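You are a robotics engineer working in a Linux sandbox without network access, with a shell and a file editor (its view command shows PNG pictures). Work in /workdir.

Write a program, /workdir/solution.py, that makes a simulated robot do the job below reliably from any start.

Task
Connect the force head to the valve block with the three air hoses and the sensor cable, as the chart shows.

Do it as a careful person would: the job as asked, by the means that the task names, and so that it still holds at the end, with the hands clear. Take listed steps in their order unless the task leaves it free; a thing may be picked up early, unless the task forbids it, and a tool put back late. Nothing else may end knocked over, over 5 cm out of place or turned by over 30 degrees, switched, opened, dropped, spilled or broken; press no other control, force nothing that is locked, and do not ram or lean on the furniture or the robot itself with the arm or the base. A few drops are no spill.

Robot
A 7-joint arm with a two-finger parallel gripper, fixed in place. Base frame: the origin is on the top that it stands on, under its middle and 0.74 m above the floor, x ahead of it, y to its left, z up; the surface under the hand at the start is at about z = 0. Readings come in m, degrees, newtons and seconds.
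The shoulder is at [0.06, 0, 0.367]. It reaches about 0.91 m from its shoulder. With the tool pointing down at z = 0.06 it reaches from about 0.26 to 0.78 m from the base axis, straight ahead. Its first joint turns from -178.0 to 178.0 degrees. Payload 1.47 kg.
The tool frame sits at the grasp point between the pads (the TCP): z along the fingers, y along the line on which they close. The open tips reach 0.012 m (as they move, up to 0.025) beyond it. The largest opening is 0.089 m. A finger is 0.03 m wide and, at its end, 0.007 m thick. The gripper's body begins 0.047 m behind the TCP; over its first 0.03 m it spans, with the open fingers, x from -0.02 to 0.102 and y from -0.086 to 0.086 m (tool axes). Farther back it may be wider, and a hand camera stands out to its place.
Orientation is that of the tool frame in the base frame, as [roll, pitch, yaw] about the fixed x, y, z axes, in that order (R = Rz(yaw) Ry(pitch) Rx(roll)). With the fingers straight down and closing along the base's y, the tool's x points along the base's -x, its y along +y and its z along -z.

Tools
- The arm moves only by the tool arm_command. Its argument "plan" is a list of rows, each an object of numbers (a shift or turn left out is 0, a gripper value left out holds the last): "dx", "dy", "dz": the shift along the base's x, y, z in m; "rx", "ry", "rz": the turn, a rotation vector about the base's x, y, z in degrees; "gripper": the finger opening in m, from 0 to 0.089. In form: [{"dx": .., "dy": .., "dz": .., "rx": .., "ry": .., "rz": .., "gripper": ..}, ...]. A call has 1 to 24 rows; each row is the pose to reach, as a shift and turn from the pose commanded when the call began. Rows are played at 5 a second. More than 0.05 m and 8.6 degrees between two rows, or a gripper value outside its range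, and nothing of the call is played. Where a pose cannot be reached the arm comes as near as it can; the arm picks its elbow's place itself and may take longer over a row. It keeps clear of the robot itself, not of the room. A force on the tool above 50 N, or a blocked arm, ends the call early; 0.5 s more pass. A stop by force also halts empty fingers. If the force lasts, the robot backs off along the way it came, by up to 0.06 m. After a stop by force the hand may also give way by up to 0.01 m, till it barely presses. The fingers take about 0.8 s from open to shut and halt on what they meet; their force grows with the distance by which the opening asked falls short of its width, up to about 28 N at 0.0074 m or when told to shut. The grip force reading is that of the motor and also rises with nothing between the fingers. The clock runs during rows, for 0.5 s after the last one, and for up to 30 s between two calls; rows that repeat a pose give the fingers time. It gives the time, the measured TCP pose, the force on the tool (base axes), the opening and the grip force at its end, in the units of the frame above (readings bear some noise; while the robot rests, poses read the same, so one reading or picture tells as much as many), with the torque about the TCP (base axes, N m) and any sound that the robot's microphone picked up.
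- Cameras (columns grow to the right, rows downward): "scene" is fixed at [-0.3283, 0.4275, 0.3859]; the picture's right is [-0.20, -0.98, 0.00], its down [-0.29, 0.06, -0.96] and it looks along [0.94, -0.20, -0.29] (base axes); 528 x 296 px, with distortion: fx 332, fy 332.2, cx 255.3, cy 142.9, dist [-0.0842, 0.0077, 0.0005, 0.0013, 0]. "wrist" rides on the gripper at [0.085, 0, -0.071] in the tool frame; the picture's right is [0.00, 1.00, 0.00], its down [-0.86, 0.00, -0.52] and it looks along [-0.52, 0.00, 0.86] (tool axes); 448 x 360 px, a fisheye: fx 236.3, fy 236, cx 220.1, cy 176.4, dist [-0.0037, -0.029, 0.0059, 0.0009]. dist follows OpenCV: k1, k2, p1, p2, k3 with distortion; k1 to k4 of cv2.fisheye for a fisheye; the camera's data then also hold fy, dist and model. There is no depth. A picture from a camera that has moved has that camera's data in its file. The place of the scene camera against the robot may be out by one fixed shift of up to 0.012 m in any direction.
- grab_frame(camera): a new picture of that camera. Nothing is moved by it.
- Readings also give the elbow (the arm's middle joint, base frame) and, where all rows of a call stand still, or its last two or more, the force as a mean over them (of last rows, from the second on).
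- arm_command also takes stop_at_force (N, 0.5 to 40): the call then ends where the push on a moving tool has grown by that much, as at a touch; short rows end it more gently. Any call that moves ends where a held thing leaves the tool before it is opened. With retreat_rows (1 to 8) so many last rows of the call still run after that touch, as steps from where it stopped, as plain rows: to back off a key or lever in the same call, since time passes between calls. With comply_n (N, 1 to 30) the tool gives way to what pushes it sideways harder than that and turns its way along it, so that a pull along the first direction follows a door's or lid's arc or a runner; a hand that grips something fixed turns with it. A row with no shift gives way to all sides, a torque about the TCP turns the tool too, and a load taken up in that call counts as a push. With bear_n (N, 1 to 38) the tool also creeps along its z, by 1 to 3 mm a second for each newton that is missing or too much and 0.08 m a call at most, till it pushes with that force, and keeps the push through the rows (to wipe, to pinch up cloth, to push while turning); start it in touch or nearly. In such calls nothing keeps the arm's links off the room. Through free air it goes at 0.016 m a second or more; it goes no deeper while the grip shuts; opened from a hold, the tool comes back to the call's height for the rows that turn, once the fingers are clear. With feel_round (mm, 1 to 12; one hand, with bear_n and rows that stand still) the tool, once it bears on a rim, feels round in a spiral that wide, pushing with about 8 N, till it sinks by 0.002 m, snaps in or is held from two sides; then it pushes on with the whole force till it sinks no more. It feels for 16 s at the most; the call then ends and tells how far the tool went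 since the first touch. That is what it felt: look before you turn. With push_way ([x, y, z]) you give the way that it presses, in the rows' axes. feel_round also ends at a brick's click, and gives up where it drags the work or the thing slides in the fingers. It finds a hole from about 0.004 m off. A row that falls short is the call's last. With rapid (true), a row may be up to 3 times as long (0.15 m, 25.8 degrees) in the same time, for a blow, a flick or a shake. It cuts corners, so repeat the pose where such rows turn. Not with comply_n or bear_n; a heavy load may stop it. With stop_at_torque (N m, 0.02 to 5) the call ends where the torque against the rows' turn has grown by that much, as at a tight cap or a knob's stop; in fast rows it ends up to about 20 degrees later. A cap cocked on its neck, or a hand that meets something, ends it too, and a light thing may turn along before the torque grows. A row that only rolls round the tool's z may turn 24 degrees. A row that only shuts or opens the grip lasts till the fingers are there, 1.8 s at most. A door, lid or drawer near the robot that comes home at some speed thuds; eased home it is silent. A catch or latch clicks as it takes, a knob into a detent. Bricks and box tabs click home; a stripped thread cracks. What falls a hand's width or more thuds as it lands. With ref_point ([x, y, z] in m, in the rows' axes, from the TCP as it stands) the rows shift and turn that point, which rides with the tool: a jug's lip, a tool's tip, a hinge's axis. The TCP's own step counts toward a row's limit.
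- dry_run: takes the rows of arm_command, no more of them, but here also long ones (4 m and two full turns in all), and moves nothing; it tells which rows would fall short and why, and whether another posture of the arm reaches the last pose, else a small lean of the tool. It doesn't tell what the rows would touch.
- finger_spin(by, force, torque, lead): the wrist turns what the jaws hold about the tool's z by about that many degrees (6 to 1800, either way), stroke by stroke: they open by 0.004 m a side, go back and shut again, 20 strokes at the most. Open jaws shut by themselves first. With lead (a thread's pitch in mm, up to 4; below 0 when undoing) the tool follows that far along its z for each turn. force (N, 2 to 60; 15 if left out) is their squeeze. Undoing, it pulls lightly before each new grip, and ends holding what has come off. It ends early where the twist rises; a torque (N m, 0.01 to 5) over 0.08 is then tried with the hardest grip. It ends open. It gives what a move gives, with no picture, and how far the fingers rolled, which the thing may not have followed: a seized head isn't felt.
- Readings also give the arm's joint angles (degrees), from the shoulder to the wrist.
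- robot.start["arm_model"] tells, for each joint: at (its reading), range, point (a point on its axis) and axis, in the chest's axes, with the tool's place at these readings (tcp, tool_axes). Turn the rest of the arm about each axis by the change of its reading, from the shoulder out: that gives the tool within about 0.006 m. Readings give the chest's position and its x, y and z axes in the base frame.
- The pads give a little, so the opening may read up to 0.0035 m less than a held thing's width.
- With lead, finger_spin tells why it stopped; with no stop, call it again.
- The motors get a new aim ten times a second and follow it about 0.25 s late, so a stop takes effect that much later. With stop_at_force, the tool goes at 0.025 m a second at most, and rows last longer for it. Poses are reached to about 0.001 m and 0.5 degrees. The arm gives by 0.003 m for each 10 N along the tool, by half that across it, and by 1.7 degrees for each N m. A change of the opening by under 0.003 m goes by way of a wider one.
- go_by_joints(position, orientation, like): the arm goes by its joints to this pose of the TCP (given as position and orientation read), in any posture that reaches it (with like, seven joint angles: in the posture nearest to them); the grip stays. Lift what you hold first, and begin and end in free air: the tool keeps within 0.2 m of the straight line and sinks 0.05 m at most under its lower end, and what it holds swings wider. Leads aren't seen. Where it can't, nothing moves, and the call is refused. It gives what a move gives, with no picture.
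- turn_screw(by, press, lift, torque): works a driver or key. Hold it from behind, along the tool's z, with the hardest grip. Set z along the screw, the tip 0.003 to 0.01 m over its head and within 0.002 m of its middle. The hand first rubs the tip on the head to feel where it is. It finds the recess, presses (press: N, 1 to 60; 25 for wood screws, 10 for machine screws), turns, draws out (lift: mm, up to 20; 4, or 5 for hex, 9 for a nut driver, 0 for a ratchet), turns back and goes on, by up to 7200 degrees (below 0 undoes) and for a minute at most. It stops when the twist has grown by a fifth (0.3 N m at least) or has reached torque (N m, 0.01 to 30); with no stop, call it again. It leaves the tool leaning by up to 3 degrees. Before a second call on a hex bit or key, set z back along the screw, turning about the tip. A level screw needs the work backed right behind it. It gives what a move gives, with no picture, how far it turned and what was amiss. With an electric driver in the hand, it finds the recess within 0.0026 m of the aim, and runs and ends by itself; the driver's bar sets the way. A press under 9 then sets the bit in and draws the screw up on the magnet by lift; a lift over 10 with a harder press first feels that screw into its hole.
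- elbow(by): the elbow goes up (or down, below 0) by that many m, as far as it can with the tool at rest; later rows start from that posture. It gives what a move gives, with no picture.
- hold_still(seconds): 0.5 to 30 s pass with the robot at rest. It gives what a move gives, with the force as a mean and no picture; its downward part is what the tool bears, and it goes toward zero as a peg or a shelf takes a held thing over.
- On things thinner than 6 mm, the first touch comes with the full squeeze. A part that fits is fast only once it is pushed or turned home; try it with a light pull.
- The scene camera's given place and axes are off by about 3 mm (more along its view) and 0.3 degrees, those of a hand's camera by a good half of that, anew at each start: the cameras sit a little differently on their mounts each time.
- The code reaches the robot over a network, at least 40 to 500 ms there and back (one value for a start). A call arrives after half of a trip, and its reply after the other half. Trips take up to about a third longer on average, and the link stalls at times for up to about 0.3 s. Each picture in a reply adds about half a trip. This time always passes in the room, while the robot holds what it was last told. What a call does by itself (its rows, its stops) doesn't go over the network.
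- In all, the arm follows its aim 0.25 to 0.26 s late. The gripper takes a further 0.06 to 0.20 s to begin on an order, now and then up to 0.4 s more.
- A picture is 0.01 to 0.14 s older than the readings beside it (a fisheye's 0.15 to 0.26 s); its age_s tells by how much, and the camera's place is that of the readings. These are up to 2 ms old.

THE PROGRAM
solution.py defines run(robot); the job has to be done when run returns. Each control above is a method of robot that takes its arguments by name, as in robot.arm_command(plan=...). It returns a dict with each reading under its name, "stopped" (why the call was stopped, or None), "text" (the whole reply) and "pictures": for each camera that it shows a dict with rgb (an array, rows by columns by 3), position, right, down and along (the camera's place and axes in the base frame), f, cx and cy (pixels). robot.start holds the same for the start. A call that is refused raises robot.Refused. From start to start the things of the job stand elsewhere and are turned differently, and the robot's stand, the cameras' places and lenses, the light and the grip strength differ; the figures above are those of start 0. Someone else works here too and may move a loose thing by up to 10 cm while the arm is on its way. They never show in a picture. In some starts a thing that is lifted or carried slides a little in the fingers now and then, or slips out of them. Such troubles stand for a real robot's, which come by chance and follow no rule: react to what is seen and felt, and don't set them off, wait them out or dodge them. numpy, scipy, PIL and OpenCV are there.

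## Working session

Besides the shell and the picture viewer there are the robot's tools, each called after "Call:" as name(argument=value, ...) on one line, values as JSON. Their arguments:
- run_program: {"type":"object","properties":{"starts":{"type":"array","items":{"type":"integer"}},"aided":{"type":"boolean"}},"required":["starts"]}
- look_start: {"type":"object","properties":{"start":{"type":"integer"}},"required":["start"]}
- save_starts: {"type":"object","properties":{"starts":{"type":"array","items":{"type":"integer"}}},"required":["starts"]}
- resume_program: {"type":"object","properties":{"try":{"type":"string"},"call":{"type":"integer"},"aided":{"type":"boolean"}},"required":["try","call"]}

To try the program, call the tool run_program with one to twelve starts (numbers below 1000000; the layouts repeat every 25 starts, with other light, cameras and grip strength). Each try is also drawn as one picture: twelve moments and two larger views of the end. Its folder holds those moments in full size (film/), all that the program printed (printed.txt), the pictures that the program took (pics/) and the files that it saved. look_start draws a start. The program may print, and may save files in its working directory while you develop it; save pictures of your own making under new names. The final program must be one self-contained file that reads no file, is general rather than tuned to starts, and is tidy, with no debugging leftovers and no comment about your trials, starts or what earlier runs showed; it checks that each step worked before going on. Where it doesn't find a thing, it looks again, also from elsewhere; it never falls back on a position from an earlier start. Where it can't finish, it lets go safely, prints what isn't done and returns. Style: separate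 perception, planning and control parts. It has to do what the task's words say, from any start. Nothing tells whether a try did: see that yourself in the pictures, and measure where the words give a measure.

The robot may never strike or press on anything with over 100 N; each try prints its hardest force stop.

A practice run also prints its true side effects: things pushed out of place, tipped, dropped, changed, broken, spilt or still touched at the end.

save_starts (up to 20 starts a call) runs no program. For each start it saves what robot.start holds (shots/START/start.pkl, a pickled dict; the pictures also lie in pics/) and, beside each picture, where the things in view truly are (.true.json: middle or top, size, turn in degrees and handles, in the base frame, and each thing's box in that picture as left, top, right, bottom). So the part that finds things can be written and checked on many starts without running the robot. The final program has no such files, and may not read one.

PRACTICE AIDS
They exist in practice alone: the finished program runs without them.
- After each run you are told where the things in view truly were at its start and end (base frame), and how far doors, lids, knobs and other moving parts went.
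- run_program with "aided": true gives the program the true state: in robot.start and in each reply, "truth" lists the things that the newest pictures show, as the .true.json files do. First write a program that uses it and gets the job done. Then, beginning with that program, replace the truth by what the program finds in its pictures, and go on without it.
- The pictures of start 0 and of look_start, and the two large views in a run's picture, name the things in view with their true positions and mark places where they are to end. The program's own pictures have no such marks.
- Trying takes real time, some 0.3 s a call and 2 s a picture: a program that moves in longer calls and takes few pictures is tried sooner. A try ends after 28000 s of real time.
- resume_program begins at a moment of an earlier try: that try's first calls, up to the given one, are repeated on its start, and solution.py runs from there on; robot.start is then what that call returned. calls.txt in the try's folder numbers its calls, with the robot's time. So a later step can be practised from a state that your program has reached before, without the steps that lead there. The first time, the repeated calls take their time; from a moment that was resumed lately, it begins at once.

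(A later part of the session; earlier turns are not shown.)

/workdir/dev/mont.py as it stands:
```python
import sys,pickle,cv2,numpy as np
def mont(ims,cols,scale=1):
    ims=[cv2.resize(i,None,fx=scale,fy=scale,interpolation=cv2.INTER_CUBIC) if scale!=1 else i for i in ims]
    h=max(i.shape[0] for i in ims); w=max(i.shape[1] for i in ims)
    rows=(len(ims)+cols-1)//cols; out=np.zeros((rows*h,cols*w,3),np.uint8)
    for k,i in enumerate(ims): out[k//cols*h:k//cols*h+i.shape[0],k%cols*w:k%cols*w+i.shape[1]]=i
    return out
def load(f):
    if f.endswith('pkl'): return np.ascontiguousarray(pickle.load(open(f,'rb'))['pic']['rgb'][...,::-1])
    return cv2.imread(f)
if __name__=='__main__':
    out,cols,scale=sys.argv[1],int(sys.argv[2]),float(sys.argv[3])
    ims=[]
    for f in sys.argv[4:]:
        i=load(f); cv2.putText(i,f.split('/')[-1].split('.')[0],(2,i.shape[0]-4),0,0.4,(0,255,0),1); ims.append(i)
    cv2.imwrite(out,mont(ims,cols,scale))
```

```bash
cd /workdir && cat src/40_arm.py src/50_job.py dev/log.py dev/mk.sh
```

```text
# ============================================================================
# Control
# ============================================================================

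class Trouble(Exception):
    """A step did not work; the hand has to let go and look again."""


class Arm:
    """Moves the tool between poses and keeps track of the pose last commanded."""

    ROW_SHIFT, ROW_TURN, MOST_ROWS = 0.035, 8.0, 24

    def __init__(self, robot):
        self.robot = robot
        self.reading = robot.start
        self.mount = np.zeros(6)
        self.pose = Pose(np.zeros(3), 0.0)
        self.pose = self.measured

    @property
    def measured(self):
        axes = Rotation.from_euler("xyz", self.reading["orientation"], degrees=True).as_matrix()
        turn = Rotation.from_matrix(axes @ np.diag([-1.0, 1.0, -1.0]))
        heading, roll, pitch = turn.as_euler("ZXY", degrees=True)
        return Pose(np.array(self.reading["position"], float), wrap(heading, self.pose.heading), -pitch, roll)

    @property
    def force(self):
        return np.array(self.reading.get("mean force", self.reading["wrist_force"]), float)

    @property
    def width(self):
        return self.reading["width"]

    def _row(self, pose, opening):
        turn = Rotation.from_matrix(pose.axes @ self.pose.axes.T).as_rotvec(degrees=True)
        row = dict(zip(("dx", "dy", "dz", "rx", "ry", "rz"),
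                       map(float, np.r_[pose.position - self.pose.position, turn])))
        if opening is not None:
            row["gripper"] = float(opening)
        return row

    def _steps(self, goals, row_shift):
        steps, last = [], self.pose
        for goal in goals:
            turn = np.linalg.norm([goal.heading - last.heading, goal.tilt - last.tilt,
                                   goal.roll - last.roll])
            count = int(np.ceil(max(np.linalg.norm(goal.position - last.position) / row_shift,
                                    turn / self.ROW_TURN, 1)))
            steps += [last.toward(goal, k / count) for k in range(1, count + 1)]
            last = goal
        return steps

    def _play(self, steps, opening=None, **options):
        """One call.  Returns whether it ran to its end."""
        start, goal = self.pose, steps[-1]
        self.reading = self.robot.arm_command(
            plan=[self._row(step, opening) for step in steps], **options)
        stopped = self.reading["stopped"]
        if "commanded pose now lies on the row's line" in self.reading["text"]:
            line = goal.position - start.position
            share = (self.measured.position - start.position) @ line / max(line @ line, 1e-12)
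            self.pose = start.toward(goal, share)
        elif stopped or "commanded pose is now the measured" in self.reading["text"]:
            self.pose = self.measured
        else:
            self.pose = goal
        return not stopped

    def move(self, *goals, opening=None, rest=0, row_shift=ROW_SHIFT):
        """Go through free air by way of the goals, then stand still for `rest` rows."""
        steps = self._steps(goals, row_shift) + [goals[-1]] * rest
        while steps:
            count = self.MOST_ROWS
            while abs(steps[:count][-1].heading - self.pose.heading) > 170:
                count -= 1
            part, steps = steps[:count], steps[count:]
            if not self._play(part, opening):
                raise Trouble("a move was stopped: " + str(self.reading["stopped"]))
        if np.linalg.norm(self.measured.position - self.pose.position) > 0.012:
            raise Trouble("the arm fell short of a pose")

    def creep(self, goal, force, row_shift=0.005):
        """Go slowly in a straight line till the push grows by `force`; True at a touch."""
        steps = self._steps([goal], row_shift)
        while steps:
            part, steps = steps[:self.MOST_ROWS], steps[self.MOST_ROWS:]
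            if not self._play(part, stop_at_force=force):
                return True
        return False

    def grip(self, opening):
        self._play([self.pose] * 3, opening)
        return self.width

    def push_home(self, way):
        """Feel round for the hole that the held plug stands before, and push it in."""
        self._play([self.pose] * 3, bear_n=25, feel_round=6, push_way=way.tolist())

    def resists(self, way, force=3.0, travel=0.005):
        """Pull gently along `way`; whether the held thing stays where it is."""
        start = self.pose
        for shift in np.arange(0.001, travel + 1e-6, 0.001):
            self._play([start.shifted(shift * way)] * 4)
            if -self.force @ way > force:
                self._play([start] * 2)
                return True
        return False

    def unfold(self, pose):
        """Go to a pose by the joints, elbow up and with the wrist's range around it."""
        bearing = heading_of(pose.position - SHOULDER)
        posture = [bearing, -10, 0, 115, 0, 70, bearing - pose.heading - 180]
        orientation = Rotation.from_matrix(pose.axes).as_euler("xyz", degrees=True)
        self.reading = self.robot.go_by_joints(position=pose.position.tolist(),
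                                               orientation=orientation.tolist(), like=posture)
        self.pose = pose
        if self.reading["stopped"]:
            self.pose = self.measured

    def look(self, *route, opening=None):
        """Go by way of the route, come to rest, and take a picture with the hand's camera."""
        if route:
            self.move(*route, opening=opening, rest=3)
        tool = self.measured
        fingers = [tool.position + part @ tool.axes.T for part in hand_parts(self.width)[:4]]
        return View(self.robot.grab_frame(camera="wrist")["pictures"]["wrist"], self.mount, fingers)


class Job:
    """Surveys the bench, then connects one plug after another."""

    ATTEMPTS, ROUNDS = 7, 3

    def __init__(self, robot):
        self.robot = robot
        self.arm = Arm(robot)
        self.bench = None
        self.ports = []
        self.holding = False

    # ---- Survey ------------------------------------------------------------

    def survey(self):
        arm = self.arm
        arm.move(arm.pose.raised_to(PARK.position[2]), arm.pose.at(PARK.position), opening=WIDE_OPEN)
        arm.unfold(PARK)
        self.bench = self._measure_blocks()
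        self.ports = order_of_work(self.bench, self._read_wiring())

    def _measure_blocks(self):
        for pose in SEARCH_POSES:
            views = [self.arm.look(pose)]
            blocks = find_blocks(views[0])
            if blocks:
                views += [self.arm.look(pose) for pose in calibration_poses(Bench(blocks))]
                blocks, mount, rings = calibrate(views, blocks)
                if min(rings) >= 8:
                    self.arm.mount = mount
                    return Bench([Block(level(block.centre, SOCKET_HEIGHT), block.inward) for block in blocks])
        raise Trouble("the two blocks were not found")

    def _read_wiring(self):
        for attempt in range(3):
            labels = [read_labels(self.arm.look(label_pose(block, attempt)), block)
                      for block in self.bench.blocks]
            route = chart_route(self.bench, attempt)
            chart = read_chart(self.arm.look(*route))
            self.arm.move(route[0])
            wiring = match_wiring(chart, labels) if chart and all(labels) else None
            if wiring:
                return wiring
        raise Trouble("the chart could not be read")

    # ---- One plug ----------------------------------------------------------

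    def connect(self, port):
        """Bring a loose end to this port, first laying it out better if need be."""
        mishaps = []
        for _ in range(self.ATTEMPTS):
            grasp = None
            try:
                anchor = next((other for other in self.bench.filled if other.colour == port.colour), None)
                table, end = self._find_end(port, anchor)
                grasp, rest = choose_grasp(end, table, port, anchor, mishaps)
                if not grasp:
                    raise Trouble("there is no place to take hold of it")
                LOG('plan', port.colour, port.side, grasp, rest)
                if rest:
                    self._pick_up(grasp, port, len(mishaps))
                    self._lay_down(grasp, rest)
                else:
                    self._plug_in(self._pick_up(grasp, port, len(mishaps)), port)
                    self.bench.filled.add(port)
                    return
            except (Trouble, self.robot.Refused) as trouble:
                print(f"{port}: {trouble}")
                if grasp:
                    mishaps.append(grasp.pose.position)
            finally:
                self.let_go()

    def _find_end(self, port, anchor):
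        """The loose end for this port, and the map in which it was found."""
        fallback = None
        for pose in table_poses(self.bench, port.side):
            table = TableMap(self.arm.look(self.arm.pose.raised_to(0.18), pose, opening=WIDE_OPEN), self.bench)
            end = end_for(port, anchor, table)
            if end and end.plug:
                return table, end
            if end and not fallback:
                fallback = table, end
        if not fallback:
            raise Trouble("the lead was not found")
        return fallback

    def _pick_up(self, grasp, port, failures):
        """Come down on a grip, correcting it from two closer looks.  Returns the plug seen."""
        arm, plug = self.arm, None
        for height, leeway in ((0.15, 0.03), (0.075, 0.008)):
            table = TableMap(arm.look(grasp.pose.raised_to(height), opening=grasp.opening), self.bench)
            grasp, plug = corrected(grasp, table, port, leeway)
            if not grasp:
                raise Trouble("it does not lie where it was seen")
            if not can_take(self.bench, grasp.pose, grasp.opening, -0.003):
                raise Trouble("the hand has no room there")
            crowding = grasp.crowding(table, table.clutter(port.colour))
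            LOG('seen', grasp, plug, crowding)
            if crowding > 0.06 + 0.08 * failures:
                raise Trouble("another lead is in the way")
        arm.move(grasp.pose.raised_to(0.075), grasp.pose.raised_to(FINGER_REACH + 0.025))
        if not arm.creep(grasp.pose.shifted(0.005 * UP), 5):
            arm.creep(grasp.pose.shifted(-0.003 * UP), 3, row_shift=0.0015)
        LOG('down', arm.measured.position, arm.force)
        if arm.measured.position[2] > FINGER_REACH + (0.004 if grasp.on_plug else 0.002):
            raise Trouble("the fingers came down on something")
        arm.move(grasp.pose.raised_to(arm.measured.position[2] + 0.0005))
        self.holding = True
        width = arm.grip(0.0)
        LOG('grip', arm.measured.position, width)
        if not (0.012 < width < 0.0165 if grasp.on_plug else 0.0015 < width < 0.0075):
            self.holding = False
            raise Trouble("the fingers did not close on it")
        return plug

    def _lay_down(self, grasp, rest):
        """Carry the held hose to its resting pose and lay it out, plug first."""
        ahead = direction(grasp.facing + rest.heading - grasp.pose.heading)
        self.arm.move(*carry_route(self.bench, self.arm.pose, rest.shifted(0.02 * ahead)), row_shift=0.02)
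        self.arm.move(rest.shifted(0.02 * UP), row_shift=0.015)

    def _plug_in(self, plug, port):
        """Carry the held plug to its port, push it home and try whether it holds."""
        arm, inward = self.arm, direction(port.inward)
        tool = arm.measured
        plug = Plug(plug.colour, level(tool.position, PLUG_RADIUS) + direction(tool.heading)
                    * ((plug.tip - tool.position) @ direction(tool.heading)), tool.heading)
        ready = pose_at_port(port, tool, plug, 0.022)
        arm.move(*carry_route(self.bench, arm.pose, ready), row_shift=0.025)
        view = arm.look(ready)
        expected, tool = carried(plug, tool, arm.measured), arm.measured
        plug = find_held_plug(view, expected)
        LOG('held', (plug.tip - expected.tip) * 1000, plug.pitch, plug.heading - expected.heading, plug.score, arm.width)
        if arm.width < 0.012 or plug.score < 0.15:
            raise Trouble("the plug is not in the fingers")
        arm.move(pose_at_port(port, tool, plug, 0.012))
        arm.creep(pose_at_port(port, tool, plug, 0.001), 3, row_shift=0.003)
        arm.push_home(inward)
        depth = (carried(plug, tool, arm.measured).tip - port.mouth) @ inward
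        LOG('pushed', depth, arm.reading.get('heard'), arm.reading.get('the tool went since the first touch'), arm.force, arm.reading['stopped'])
        if depth < NOSE_END - 0.004 or not arm.resists(-inward):
            raise Trouble("the plug did not latch")
        LOG('tug', arm.force)
        self.holding = False

    def let_go(self):
        """Set down what the hand holds, open it and lift it clear."""
        arm = self.arm
        if self.holding and arm.width > 0.001:
            out = max(0.07 - self.bench.n(arm.pose.position), 0) * self.bench.outward
            stuck = out.any() and arm.creep(arm.pose.shifted(out), 6)
            if not stuck:
                arm.creep(arm.pose.raised_to(FINGER_REACH + 0.004), 4)
        self.holding = False
        if arm.pose.position[2] < CARRY_HEIGHT + 0.03:
            arm.grip(min(max(arm.width, PLUG_OPENING), WIDE_OPEN))
            arm.move(arm.pose.raised_to(0.16), row_shift=0.02)

    # ---- The whole job -----------------------------------------------------

    def inspect(self):
        """Look at every plug in its socket, and forget those that are not there."""
        for side, block in zip((-1, 1), self.bench.blocks):
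            view = self.arm.look(self.arm.pose.raised_to(0.18), inspection_pose(block), opening=WIDE_OPEN)
            for port in [port for port in self.bench.filled if port.side == side]:
                if not sits_in(view, port):
                    self.bench.filled.remove(port)

    def open_ports(self):
        return [port for port in self.ports if port not in self.bench.filled]

    def work(self):
        self.survey()
        for _ in range(self.ROUNDS):
            for port in self.open_ports():
                self.connect(port)
            self.inspect()
            if not self.open_ports():
                break
        self.arm.move(table_poses(self.bench, 0)[0])


def run(robot):
    job = Job(robot)
    try:
        job.work()
    except (Trouble, robot.Refused) as trouble:
        print("Stopped:", trouble)
        job.let_go()
    if not job.ports:
        print("Not done: no lead is connected.")
    elif job.open_ports():
        print("Not done:", "; ".join(map(str, job.open_ports())))
    else:
        print("Done: all four leads are connected as the chart shows.")


import pickle
_STATE = {'robot': None, 'n': 0, 'arm': None}
def _fmt(x):
    if isinstance(x, Grasp): return 'G(%s st%.3f f%.0f)' % (_fmt(x.pose), x.station, x.facing)
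    if isinstance(x, Pose): return 'P(%.4f %.4f %.3f h%.1f)' % (*x.position, x.heading)
    if isinstance(x, Plug): return 'Plug(%s h%.1f s%.2f)' % (_fmt(x.point(0.026)), x.heading, x.score)
    if isinstance(x, (float, np.floating)): return '%.4f' % x if abs(x) < 0.1 else '%.2f' % x
    if isinstance(x, (np.ndarray, list)): return '[' + ' '.join(map(_fmt, x)) + ']'
    return str(x)
def LOG(*a):
    arm = _STATE['arm']
    open('log.txt', 'a').write('t%.0f v%d ' % (arm.reading['time_s'], _STATE['n']) + ' '.join(map(_fmt, a)) + '\n')
_print = print
def print(*a):
    LOG('!!', *a); _print(*a)
_init = Arm.__init__
def _init2(self, robot):
    _init(self, robot); _STATE['arm'] = self
Arm.__init__ = _init2
_look = Arm.look
def _look2(self, *route, **k):
    v = _look(self, *route, **k); _STATE['n'] += 1
    job = _STATE.get('job'); b = job.bench if job else None
    pickle.dump(dict(mount=self.mount, width=self.width, tool=vars(self.measured), q=self.reading['joint angles'],
                     blocks=b and [vars(x) for x in b.blocks], filled=b and [vars(p) for p in b.filled]), open('v%03d.pkl' % _STATE['n'], 'wb'))
    return v
Arm.look = _look2
_jinit = Job.__init__
def _jinit2(self, robot):
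    _jinit(self, robot); _STATE['job'] = self
Job.__init__ = _jinit2
_play0 = Arm._play
def _play2(self, steps, opening=None, **o):
    r = _play0(self, steps, opening, **o)
    open('replies.txt', 'a').write('--- %s %s %s\n%s\n' % (_fmt(steps[-1]), opening, o, self.reading['text']))
    return r
Arm._play = _play2
cd /workdir && cat src/*.py dev/log.py > solution.py && python -m pyflakes solution.py 2>/dev/null; python -c "import solution"
```

```bash
cd /workdir && cat src/23_leads.py; cat dev/data.py dev/show.py dev/t_plan.py
```

```text
# ---- Plugs and hoses -------------------------------------------------------

def materials(rgb):
    """How well each pixel fits each lead's colour, brass and steel, from 0 to 1."""
    fits = {colour: 1.15 * colour_strength(rgb, colour) for colour in ("red", "blue", "yellow")}
    fits["black"] = (0.74 - rgb.max(-1) - 2.0 * np.maximum(np.ptp(rgb, axis=-1) - 0.08, 0)) / 0.42
    fits["brass"] = 1.5 * fits["yellow"]
    fits["steel"] = 0.55 * (1 - fits["yellow"])
    return {name: np.clip(fit, 0, 1).astype(np.float32) for name, fit in fits.items()}


class PlugFit:
    """Matches the shape of a plug to the pixels of a view around a first guess."""

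    def __init__(self, view, fits, usable, guess, reach):
        self.view = view
        middle = guess.point(BOOT_END / 2)
        self.pixel_size = np.linalg.norm(middle - view.origin) / view.focal[0]
        rows, columns = np.nonzero(usable)
        pixels = np.column_stack([columns, rows])
        near = np.linalg.norm(pixels - view.project(middle), axis=1) < reach / self.pixel_size
        self.rays = view.rays(pixels[near])
        metal = "steel" if guess.colour == "yellow" else "brass"
        self.parts = [(0.0, NOSE_END, NOSE_RADIUS), (NOSE_END, COLLAR_END, PLUG_RADIUS),
                      (COLLAR_END, BODY_END, PLUG_RADIUS), (BODY_END, BOOT_END, BOOT_RADIUS),
                      (BOOT_END, BOOT_END + 0.008, HOSE_RADIUS)]
        self.fits = np.array([fits[name][rows[near], columns[near]]
                              for name in (metal, metal, guess.colour, "black", guess.colour)])

    def cover(self, plug):
        """How much of each pixel shows each of the plug's parts."""
        back, eye = -plug.axis, self.view.origin - plug.tip
        slope = self.rays @ back
        sine = np.sqrt(np.maximum(1 - slope ** 2, 1e-6))
        miss = np.abs(self.rays @ np.cross(back, eye)) / sine
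        station = (eye @ back - slope * (self.rays @ eye)) / sine ** 2
        covers, free = np.zeros(self.fits.shape), 1.0
        for k in np.argsort([abs(start + end - 2 * eye @ back) for start, end, _ in self.parts]):
            start, end, radius = self.parts[k]
            bulge = np.sqrt(np.maximum(radius ** 2 - miss ** 2, 0)) * np.abs(slope)
            margins = np.array([radius - miss, np.minimum(station - start, end - station) * sine + bulge])
            covers[k] = np.minimum(np.clip(0.5 + margins / (1.5 * self.pixel_size), 0, 1).prod(0), free)
            free = free - covers[k]
        return covers

    def score(self, plug):
        """About 1 where all of a plug's outline matches, and below 0 where none does."""
        return np.sum(self.cover(plug) * (2 * self.fits - 1)) * self.pixel_size ** 2 / PLUG_AREA

    def shares(self, plug):
        """How well the pixels of the plug's metal, body and boot match, each from 0 to 1."""
        cover = self.cover(plug)
        return [np.sum(cover[k] * self.fits[k]) / (np.sum(cover[k]) + 3.0) for k in (slice(2), 2, 3)]

    def best(self, plug_of, steps, spreads=np.inf):
        """The best match among plug_of(values), starting from values of zero."""
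        def cost(values):
            return 0.01 * np.sum((values / spreads) ** 2) - self.score(plug_of(values))
        simplex = np.vstack([np.zeros(len(steps)), np.diag(steps)])
        values = optimize.minimize(cost, simplex[0], method="Nelder-Mead", options={
            "initial_simplex": simplex, "xatol": np.inf, "fatol": 2e-4}).x
        plug = plug_of(values)
        plug.score = self.score(plug)
        return plug


@dataclass
class End:
    """A loose end of a lead: its plug, if seen, and its hose from there on as points."""
    plug: Plug
    hose: np.ndarray


class TableMap:
    """What one view shows of the table in front of the blocks, mapped from above."""

    CELL, STEP = 0.0015, 0.008

    def __init__(self, view, bench):
        self.view, self.bench = view, bench
        self.usable = view.clear_of([box.corners() for box in bench.obstacles] + view.fingers)
        self.fits = materials(view.rgb / self._light()[..., None])
        self.corner = bench.point(-0.48, 0.40, PLUG_RADIUS)
        self.grid = plane_grid(self.corner, self.CELL * bench.along, -self.CELL * bench.outward, 660, 330)
        self.seen = view.sample(self.usable.astype(np.float32), self.grid) > 0.99
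        self.maps = {colour: view.sample(self.fits[colour], self.grid) * self.seen for colour in COLOURS}

    def _light(self):
        """The brightness of the bare table at each pixel, shadows included."""
        size = 2 * round(0.018 * self.view.focal[0] / self.view.origin[2]) + 1
        bright = cv2.GaussianBlur(self.view.rgb.min(-1), (0, 0), 1.0)
        closed = cv2.morphologyEx(bright, cv2.MORPH_CLOSE, np.ones((size, size), np.uint8))
        return np.clip(cv2.blur(closed, (size // 2, size // 2)), 0.45, 1.3)

    def _blurred(self, image, blur):
        return cv2.GaussianBlur(image.astype(np.float32), (0, 0), blur / self.CELL)

    def _peaks(self, image, least, count):
        """The places of a map's highest peaks."""
        for _ in range(count):
            peak = np.unravel_index(np.argmax(image), image.shape)
            if image[peak] < least:
                return
            yield self.grid[peak]
            image = image * (np.linalg.norm(self.grid - self.grid[peak], axis=-1) > 0.022)

    def read(self, image, points):
        """Values of a map where the camera sees these points."""
        eye = self.view.origin
        offset = eye + (points - eye) * (eye[2] - PLUG_RADIUS) / (eye[2] - points[..., 2:]) - self.corner
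        cells = np.stack([-offset @ self.bench.outward, offset @ self.bench.along]) / self.CELL
        return ndimage.map_coordinates(image, cells, order=1, output=np.float32)

    def clutter(self, colour, blur=0.0005):
        """A map of the leads other than this one."""
        return self._blurred(np.max([self.maps[c] for c in COLOURS if c != colour], axis=0) > 0.5, blur)

    def trace(self, colour, places, headings, length):
        """Follow a hose by a beam search from the best of these starts; its points and score."""
        hose, covered = self.maps[colour], np.maximum(self.clutter(colour), ~self.seen)
        turns = np.array([-14.0, -7.0, -3.0, 0.0, 3.0, 7.0, 14.0])
        paths, headings = level(places, HOSE_RADIUS)[:, None], np.asarray(headings, float)
        scores, best = np.zeros(len(paths)), (paths[0], 0.0)
        for _ in range(round(length / self.STEP)):
            parents = np.repeat(np.arange(len(paths)), len(turns))
            headings = (headings[:, None] + turns).ravel()
            step, aside = self.STEP * direction(headings), 0.011 * direction(headings + 90)
            places = paths[parents, -1] + step
            between = places - step / 2
            gains = ((self.read(hose, places) + self.read(hose, between)) / 2 - 0.2
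                     - (self.read(hose, between + aside) + self.read(hose, between - aside)) / 2)
            gains = np.where(self.read(covered, between) > 0.5, np.maximum(gains, -0.08), gains)
            scores = (scores[:, None] - 0.0008 * turns ** 2).ravel() + gains
            order = np.argsort(-scores)
            cells = np.column_stack([places[order, :2] / 0.002, headings[order] / 8]).round()
            keep = order[np.sort(np.unique(cells, axis=0, return_index=True)[1])[:150]]
            paths = np.concatenate([paths[parents[keep]], places[keep, None]], axis=1)
            headings, scores = headings[keep], scores[keep]
            if scores[0] > best[1]:
                best = (paths[0], scores[0])
            elif scores[0] < best[1] - 1.2:
                break
        return best

    def find_hose(self, colour):
        """The longest stretch of this colour's hose, as points; None if there is none."""
        ridges = self._blurred(self.maps[colour], 0.002) - self._blurred(self.maps[colour], 0.007)
        around, found = np.arange(0, 360, 10), [(None, 3.0)]
        for seed in self._peaks(ridges, 0.1, 8):
            half, _ = self.trace(colour, np.tile(seed, (len(around), 1)), around, HOSE_LENGTH)
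            if len(half) > 2:
                found.append(self.trace(colour, half[-1:], [heading_of(half[-3] - half[-1])], HOSE_LENGTH))
        return max(found, key=lambda trace: trace[1])[0]

    def hose_near(self, colour, place, heading):
        """The place and heading of the hose that runs near `place`; None if there is none."""
        starts = [(place - 3 * self.STEP * direction(heading) + aside * direction(heading + 90), heading + turn)
                  for aside in np.arange(-0.02, 0.0201, 0.001) for turn in (-20, 0, 20)]
        points, score = self.trace(colour, *map(np.array, zip(*starts)), 6 * self.STEP)
        if len(points) < 6 or score < 1.0:
            return None
        return points[2:5].mean(0), wrap(heading_of(points[5] - points[1]), heading)

    def find_ends(self, colour):
        """The ends of this lead whose plugs are seen lying on the table, the best match first."""
        blobs = self._blurred(self.maps[colour], 0.005)
        if colour == "black":
            blobs *= self._blurred(self.maps["yellow"], 0.01) > 0.004
        ends = []
        found = filter(None, (self._end_at(colour, peak) for peak in self._peaks(blobs, 0.45, 8)))
        for end in sorted(found, key=lambda end: -end.plug.score):
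            if all(np.linalg.norm(end.plug.middle - other.plug.middle) > 0.013 for other in ends):
                ends.append(end)
        return ends[:2]

    def _end_at(self, colour, middle):
        """The plug whose body lies near `middle`, with its hose; None if it is no plug."""
        def lying(place, heading):
            return Plug(colour, place + BODY_MIDDLE * direction(heading), wrap(heading))
        around = np.arange(0, 360, 6)
        tail, _ = self.trace(colour, middle + 0.022 * direction(around), around, 0.07)
        if len(tail) < 3:
            return None
        ahead = heading_of(middle - tail[1])
        fit = PlugFit(self.view, self.fits, self.usable, lying(middle, ahead), 0.05)
        guess = max((lying(middle + shift * direction(ahead), ahead + turn)
                     for turn in (-24, -12, 0, 12, 24) for shift in (-0.003, 0, 0.004)), key=fit.score)
        plug = fit.best(lambda v: lying(guess.middle + [v[0], v[1], 0], guess.heading + v[2]),
                        (0.002, 0.002, 8.0), np.array([0.01, 0.01, 15.0]))
        metal, body, _ = fit.shares(plug)
        if plug.score < 0.0 or body < 0.55 or (colour == "black" and metal < 0.25):
            return None
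        hose, _ = self.trace(colour, plug.point(BOOT_END)[None], [plug.heading + 180], HOSE_LENGTH)
        return End(plug, hose) if len(hose) > 3 else None


def find_held_plug(view, expected):
    """The plug between the fingers, which may have slid from where it is expected."""
    fit = PlugFit(view, materials(view.rgb), view.clear_of(view.fingers), expected, 0.045)
    ahead, aside = direction(expected.heading), direction(expected.heading + 90)

    def moved(plug, values):
        turned = Plug(plug.colour, np.zeros(3), plug.heading + values[3], plug.pitch + values[4])
        turned.tip = (plug.middle + values[0] * ahead + values[1] * aside + values[2] * UP
                      + BODY_MIDDLE * turned.axis)
        return turned
    starts = [moved(expected, (slide, 0, 0, 0, pitch))
              for slide in np.arange(-0.015, 0.0151, 0.003) for pitch in (-24, -12, 0, 12, 24)]
    start = max(starts, key=lambda plug: fit.score(plug) - 0.004 * abs(plug.pitch - expected.pitch))
    return fit.best(lambda values: moved(start, values), (0.002, 0.001, 0.002, 2.0, 5.0),
                    np.array([0.01, 0.001, 0.002, 1.5, 8.0]))


def sits_in(view, port):
    """Whether the view shows a plug of the port's colour standing out of its socket."""
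    home = Plug(port.colour, port.point(-NOSE_END), port.inward)
    fit = PlugFit(view, materials(view.rgb), view.clear_of(view.fingers), home, 0.04)
    fit.fits[0] = 0.5
    plug = fit.best(lambda v: Plug(port.colour, port.point(v[0] - NOSE_END) + v[1] * direction(port.inward + 90),
                                   port.inward), (0.002, 0.001), np.array([0.004, 0.002]))
    LOG('sits', port.colour, port.side, plug.score, (plug.tip - home.tip) * 1000, fit.shares(plug))
    return plug.score > 0.2 and np.linalg.norm(plug.tip - home.tip) < 0.005
import glob,json,cv2,numpy as np,sys,os,types,re,pickle
sys.path.insert(0,os.path.dirname(__file__))
from mont import mont
np.set_printoptions(precision=4,suppress=True,linewidth=170)
def build():
    src=''.join(open(f).read() for f in sorted(glob.glob('/workdir/src/*.py')))
    open('/workdir/tmp/built.py','w').write(src)
    m=types.ModuleType('S'); sys.modules['S']=m; m.DEBUG=[]; m.LOG=lambda *a:None; exec(compile(src,'/workdir/tmp/built.py','exec'),m.__dict__); return m
S=build()
def pic(f):
    d=json.load(open(f[:-4]+'.json')); d['rgb']=cv2.imread(f)[...,::-1]; return d
def pics(run): return sorted(glob.glob(f'{run}/pics/*_wrist.png'))[1:]
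SURV=sorted(glob.glob('/workdir/runs/00[78]_start*'))
def survey(run):
    c=run+'/cal.pkl'
    F=pics(run)
    if not os.path.exists(c):
        V=[view(f) for f in F[:6]]
        b,m,n=S.calibrate(V,S.find_blocks(V[0])); pickle.dump(([(x.centre,x.inward) for x in b],m),open(c,'wb'))
    b,m=pickle.load(open(c,'rb'))
    return [S.Block(*x) for x in b],m,F
def u8(x,g=150):
    x=np.clip(x*g,0,255).astype(np.uint8)
    return np.ascontiguousarray(x[...,::-1] if x.ndim==3 else np.dstack([x]*3))
def truth(start):
    return json.load(open(f'/workdir/shots/{start}/pics/000_scene.true.json'))['things']
def toolpose(v):
    """tool position/axes from a view's given camera"""
    l=np.radians(S.CAMERA_LEAN)
    C=np.array([[0,1,0],[-np.cos(l),0,-np.sin(l)],[-np.sin(l),0,np.cos(l)]]).T
    A=v.given_axes@C.T
    return v.given_origin-A@S.CAMERA_IN_TOOL,A
def handparts(v,w):
    p,A=toolpose(v); return [p+c@A.T for c in S.hand_parts(w)[:4]]
def drawplug(im,v,p,sc=1,col=(0,255,0)):
    a,b=(v.project(np.array([p.tip,p.point(0.053)]))+.5)*sc-.5
    cv2.line(im,tuple((a*16).astype(int)),tuple((b*16).astype(int)),col,1,cv2.LINE_AA,4); cv2.circle(im,tuple((a*16).astype(int)),32,col,1,cv2.LINE_AA,4)

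def view(f,m=np.zeros(6),w=0.089):
    v=S.View(pic(f),m,[]); v.fingers=handparts(v,w); return v
def drawpath(im,v,P,sc=1,col=(0,255,255)):
    cv2.polylines(im,[(((v.project(P)+.5)*sc-.5)*16).astype(np.int32)],False,col,1,cv2.LINE_AA,4)
def vfile(run,n): return sorted(glob.glob(f'{run}/pics/*_wrist.png'))[n]
def vload(run,n):
    d=pickle.load(open(f'{run}/v{n:03d}.pkl','rb')); v=S.View(pic(vfile(run,n)),d['mount'],[])
    v.tool=S.Pose(**d['tool']); v.fingers=[v.tool.position+c@v.tool.axes.T for c in S.hand_parts(d['width'])[:4]]
    bench=None
    if d['blocks']:
        bench=S.Bench([S.Block(**b) for b in d['blocks']]); bench.filled={S.Port(**p) for p in d['filled']}
    return v,bench
# show.py cols scale run:n,n,n ...
import sys,glob,cv2
sys.path.insert(0,'/workdir/dev')
from mont import mont
ims=[]
for a in sys.argv[3:]:
    r,ns=a.split(':'); run='/workdir/runs/'+r.replace('_','_start'); F=sorted(glob.glob(f'{run}/pics/*_wrist.png'))
    for n in ns.split(','):
        i=cv2.imread(F[int(n)]); cv2.putText(i,f'{r} v{n}',(2,i.shape[0]-4),0,0.45,(0,255,0),1); ims.append(i)
cv2.imwrite('/workdir/tmp/m.png',mont(ims,int(sys.argv[1]),float(sys.argv[2])))
from data import *
import time
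W={'yellow':[0,3],'red':[1,2],'blue':[2,0],'black':[3,1]}
for run in SURV:
    b,m,F=survey(run); bench=S.Bench(b)
    v=view(F[7],m); M=S.TableMap(v,bench); print(run)
    for port in S.order_of_work(bench,W):
        t0=time.time()
        end=S.end_for(port,None,M); g,r=S.choose_grasp(end,M,port,None,[])
        print(' ',port.colour,port.side,end.plug is not None,g and (g.pose.position[:2].round(3),round(g.pose.heading),round(g.station,3),round(float(g.crowding(M,M.clutter(port.colour))),2)),r and (r.position[:2].round(3),round(r.heading)),round(time.time()-t0,1))
```

```bash
cd /workdir && ls runs runs/011* | head -60; for s in 0 8; do echo == $s; cut -c1-170 runs/011_$s/log.txt 2>/dev/null | head -80; done
```

```text
runs:
002_start1
004_start0
005_start0
006_start0
007_start15
007_start8
008_start10
008_start11
008_start13
008_start14
008_start18
008_start19
008_start23
008_start9
009_start0
010_start0
011_start0
011_start15
011_start8
011_start9

runs/011_start0:
calls.txt
film
film.png
log.txt
pics
printed.txt
replies.txt
solution.py
v001.pkl
v002.pkl
v003.pkl
v004.pkl
v005.pkl
v006.pkl
v007.pkl
v008.pkl
v009.pkl
v010.pkl
v011.pkl
v012.pkl
v013.pkl
v014.pkl
v015.pkl
v016.pkl
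v017.pkl
v018.pkl
v019.pkl
v020.pkl
v021.pkl
v022.pkl
v023.pkl
v024.pkl
v025.pkl
v026.pkl
v027.pkl
v028.pkl
v029.pkl
== 0
== 8
```

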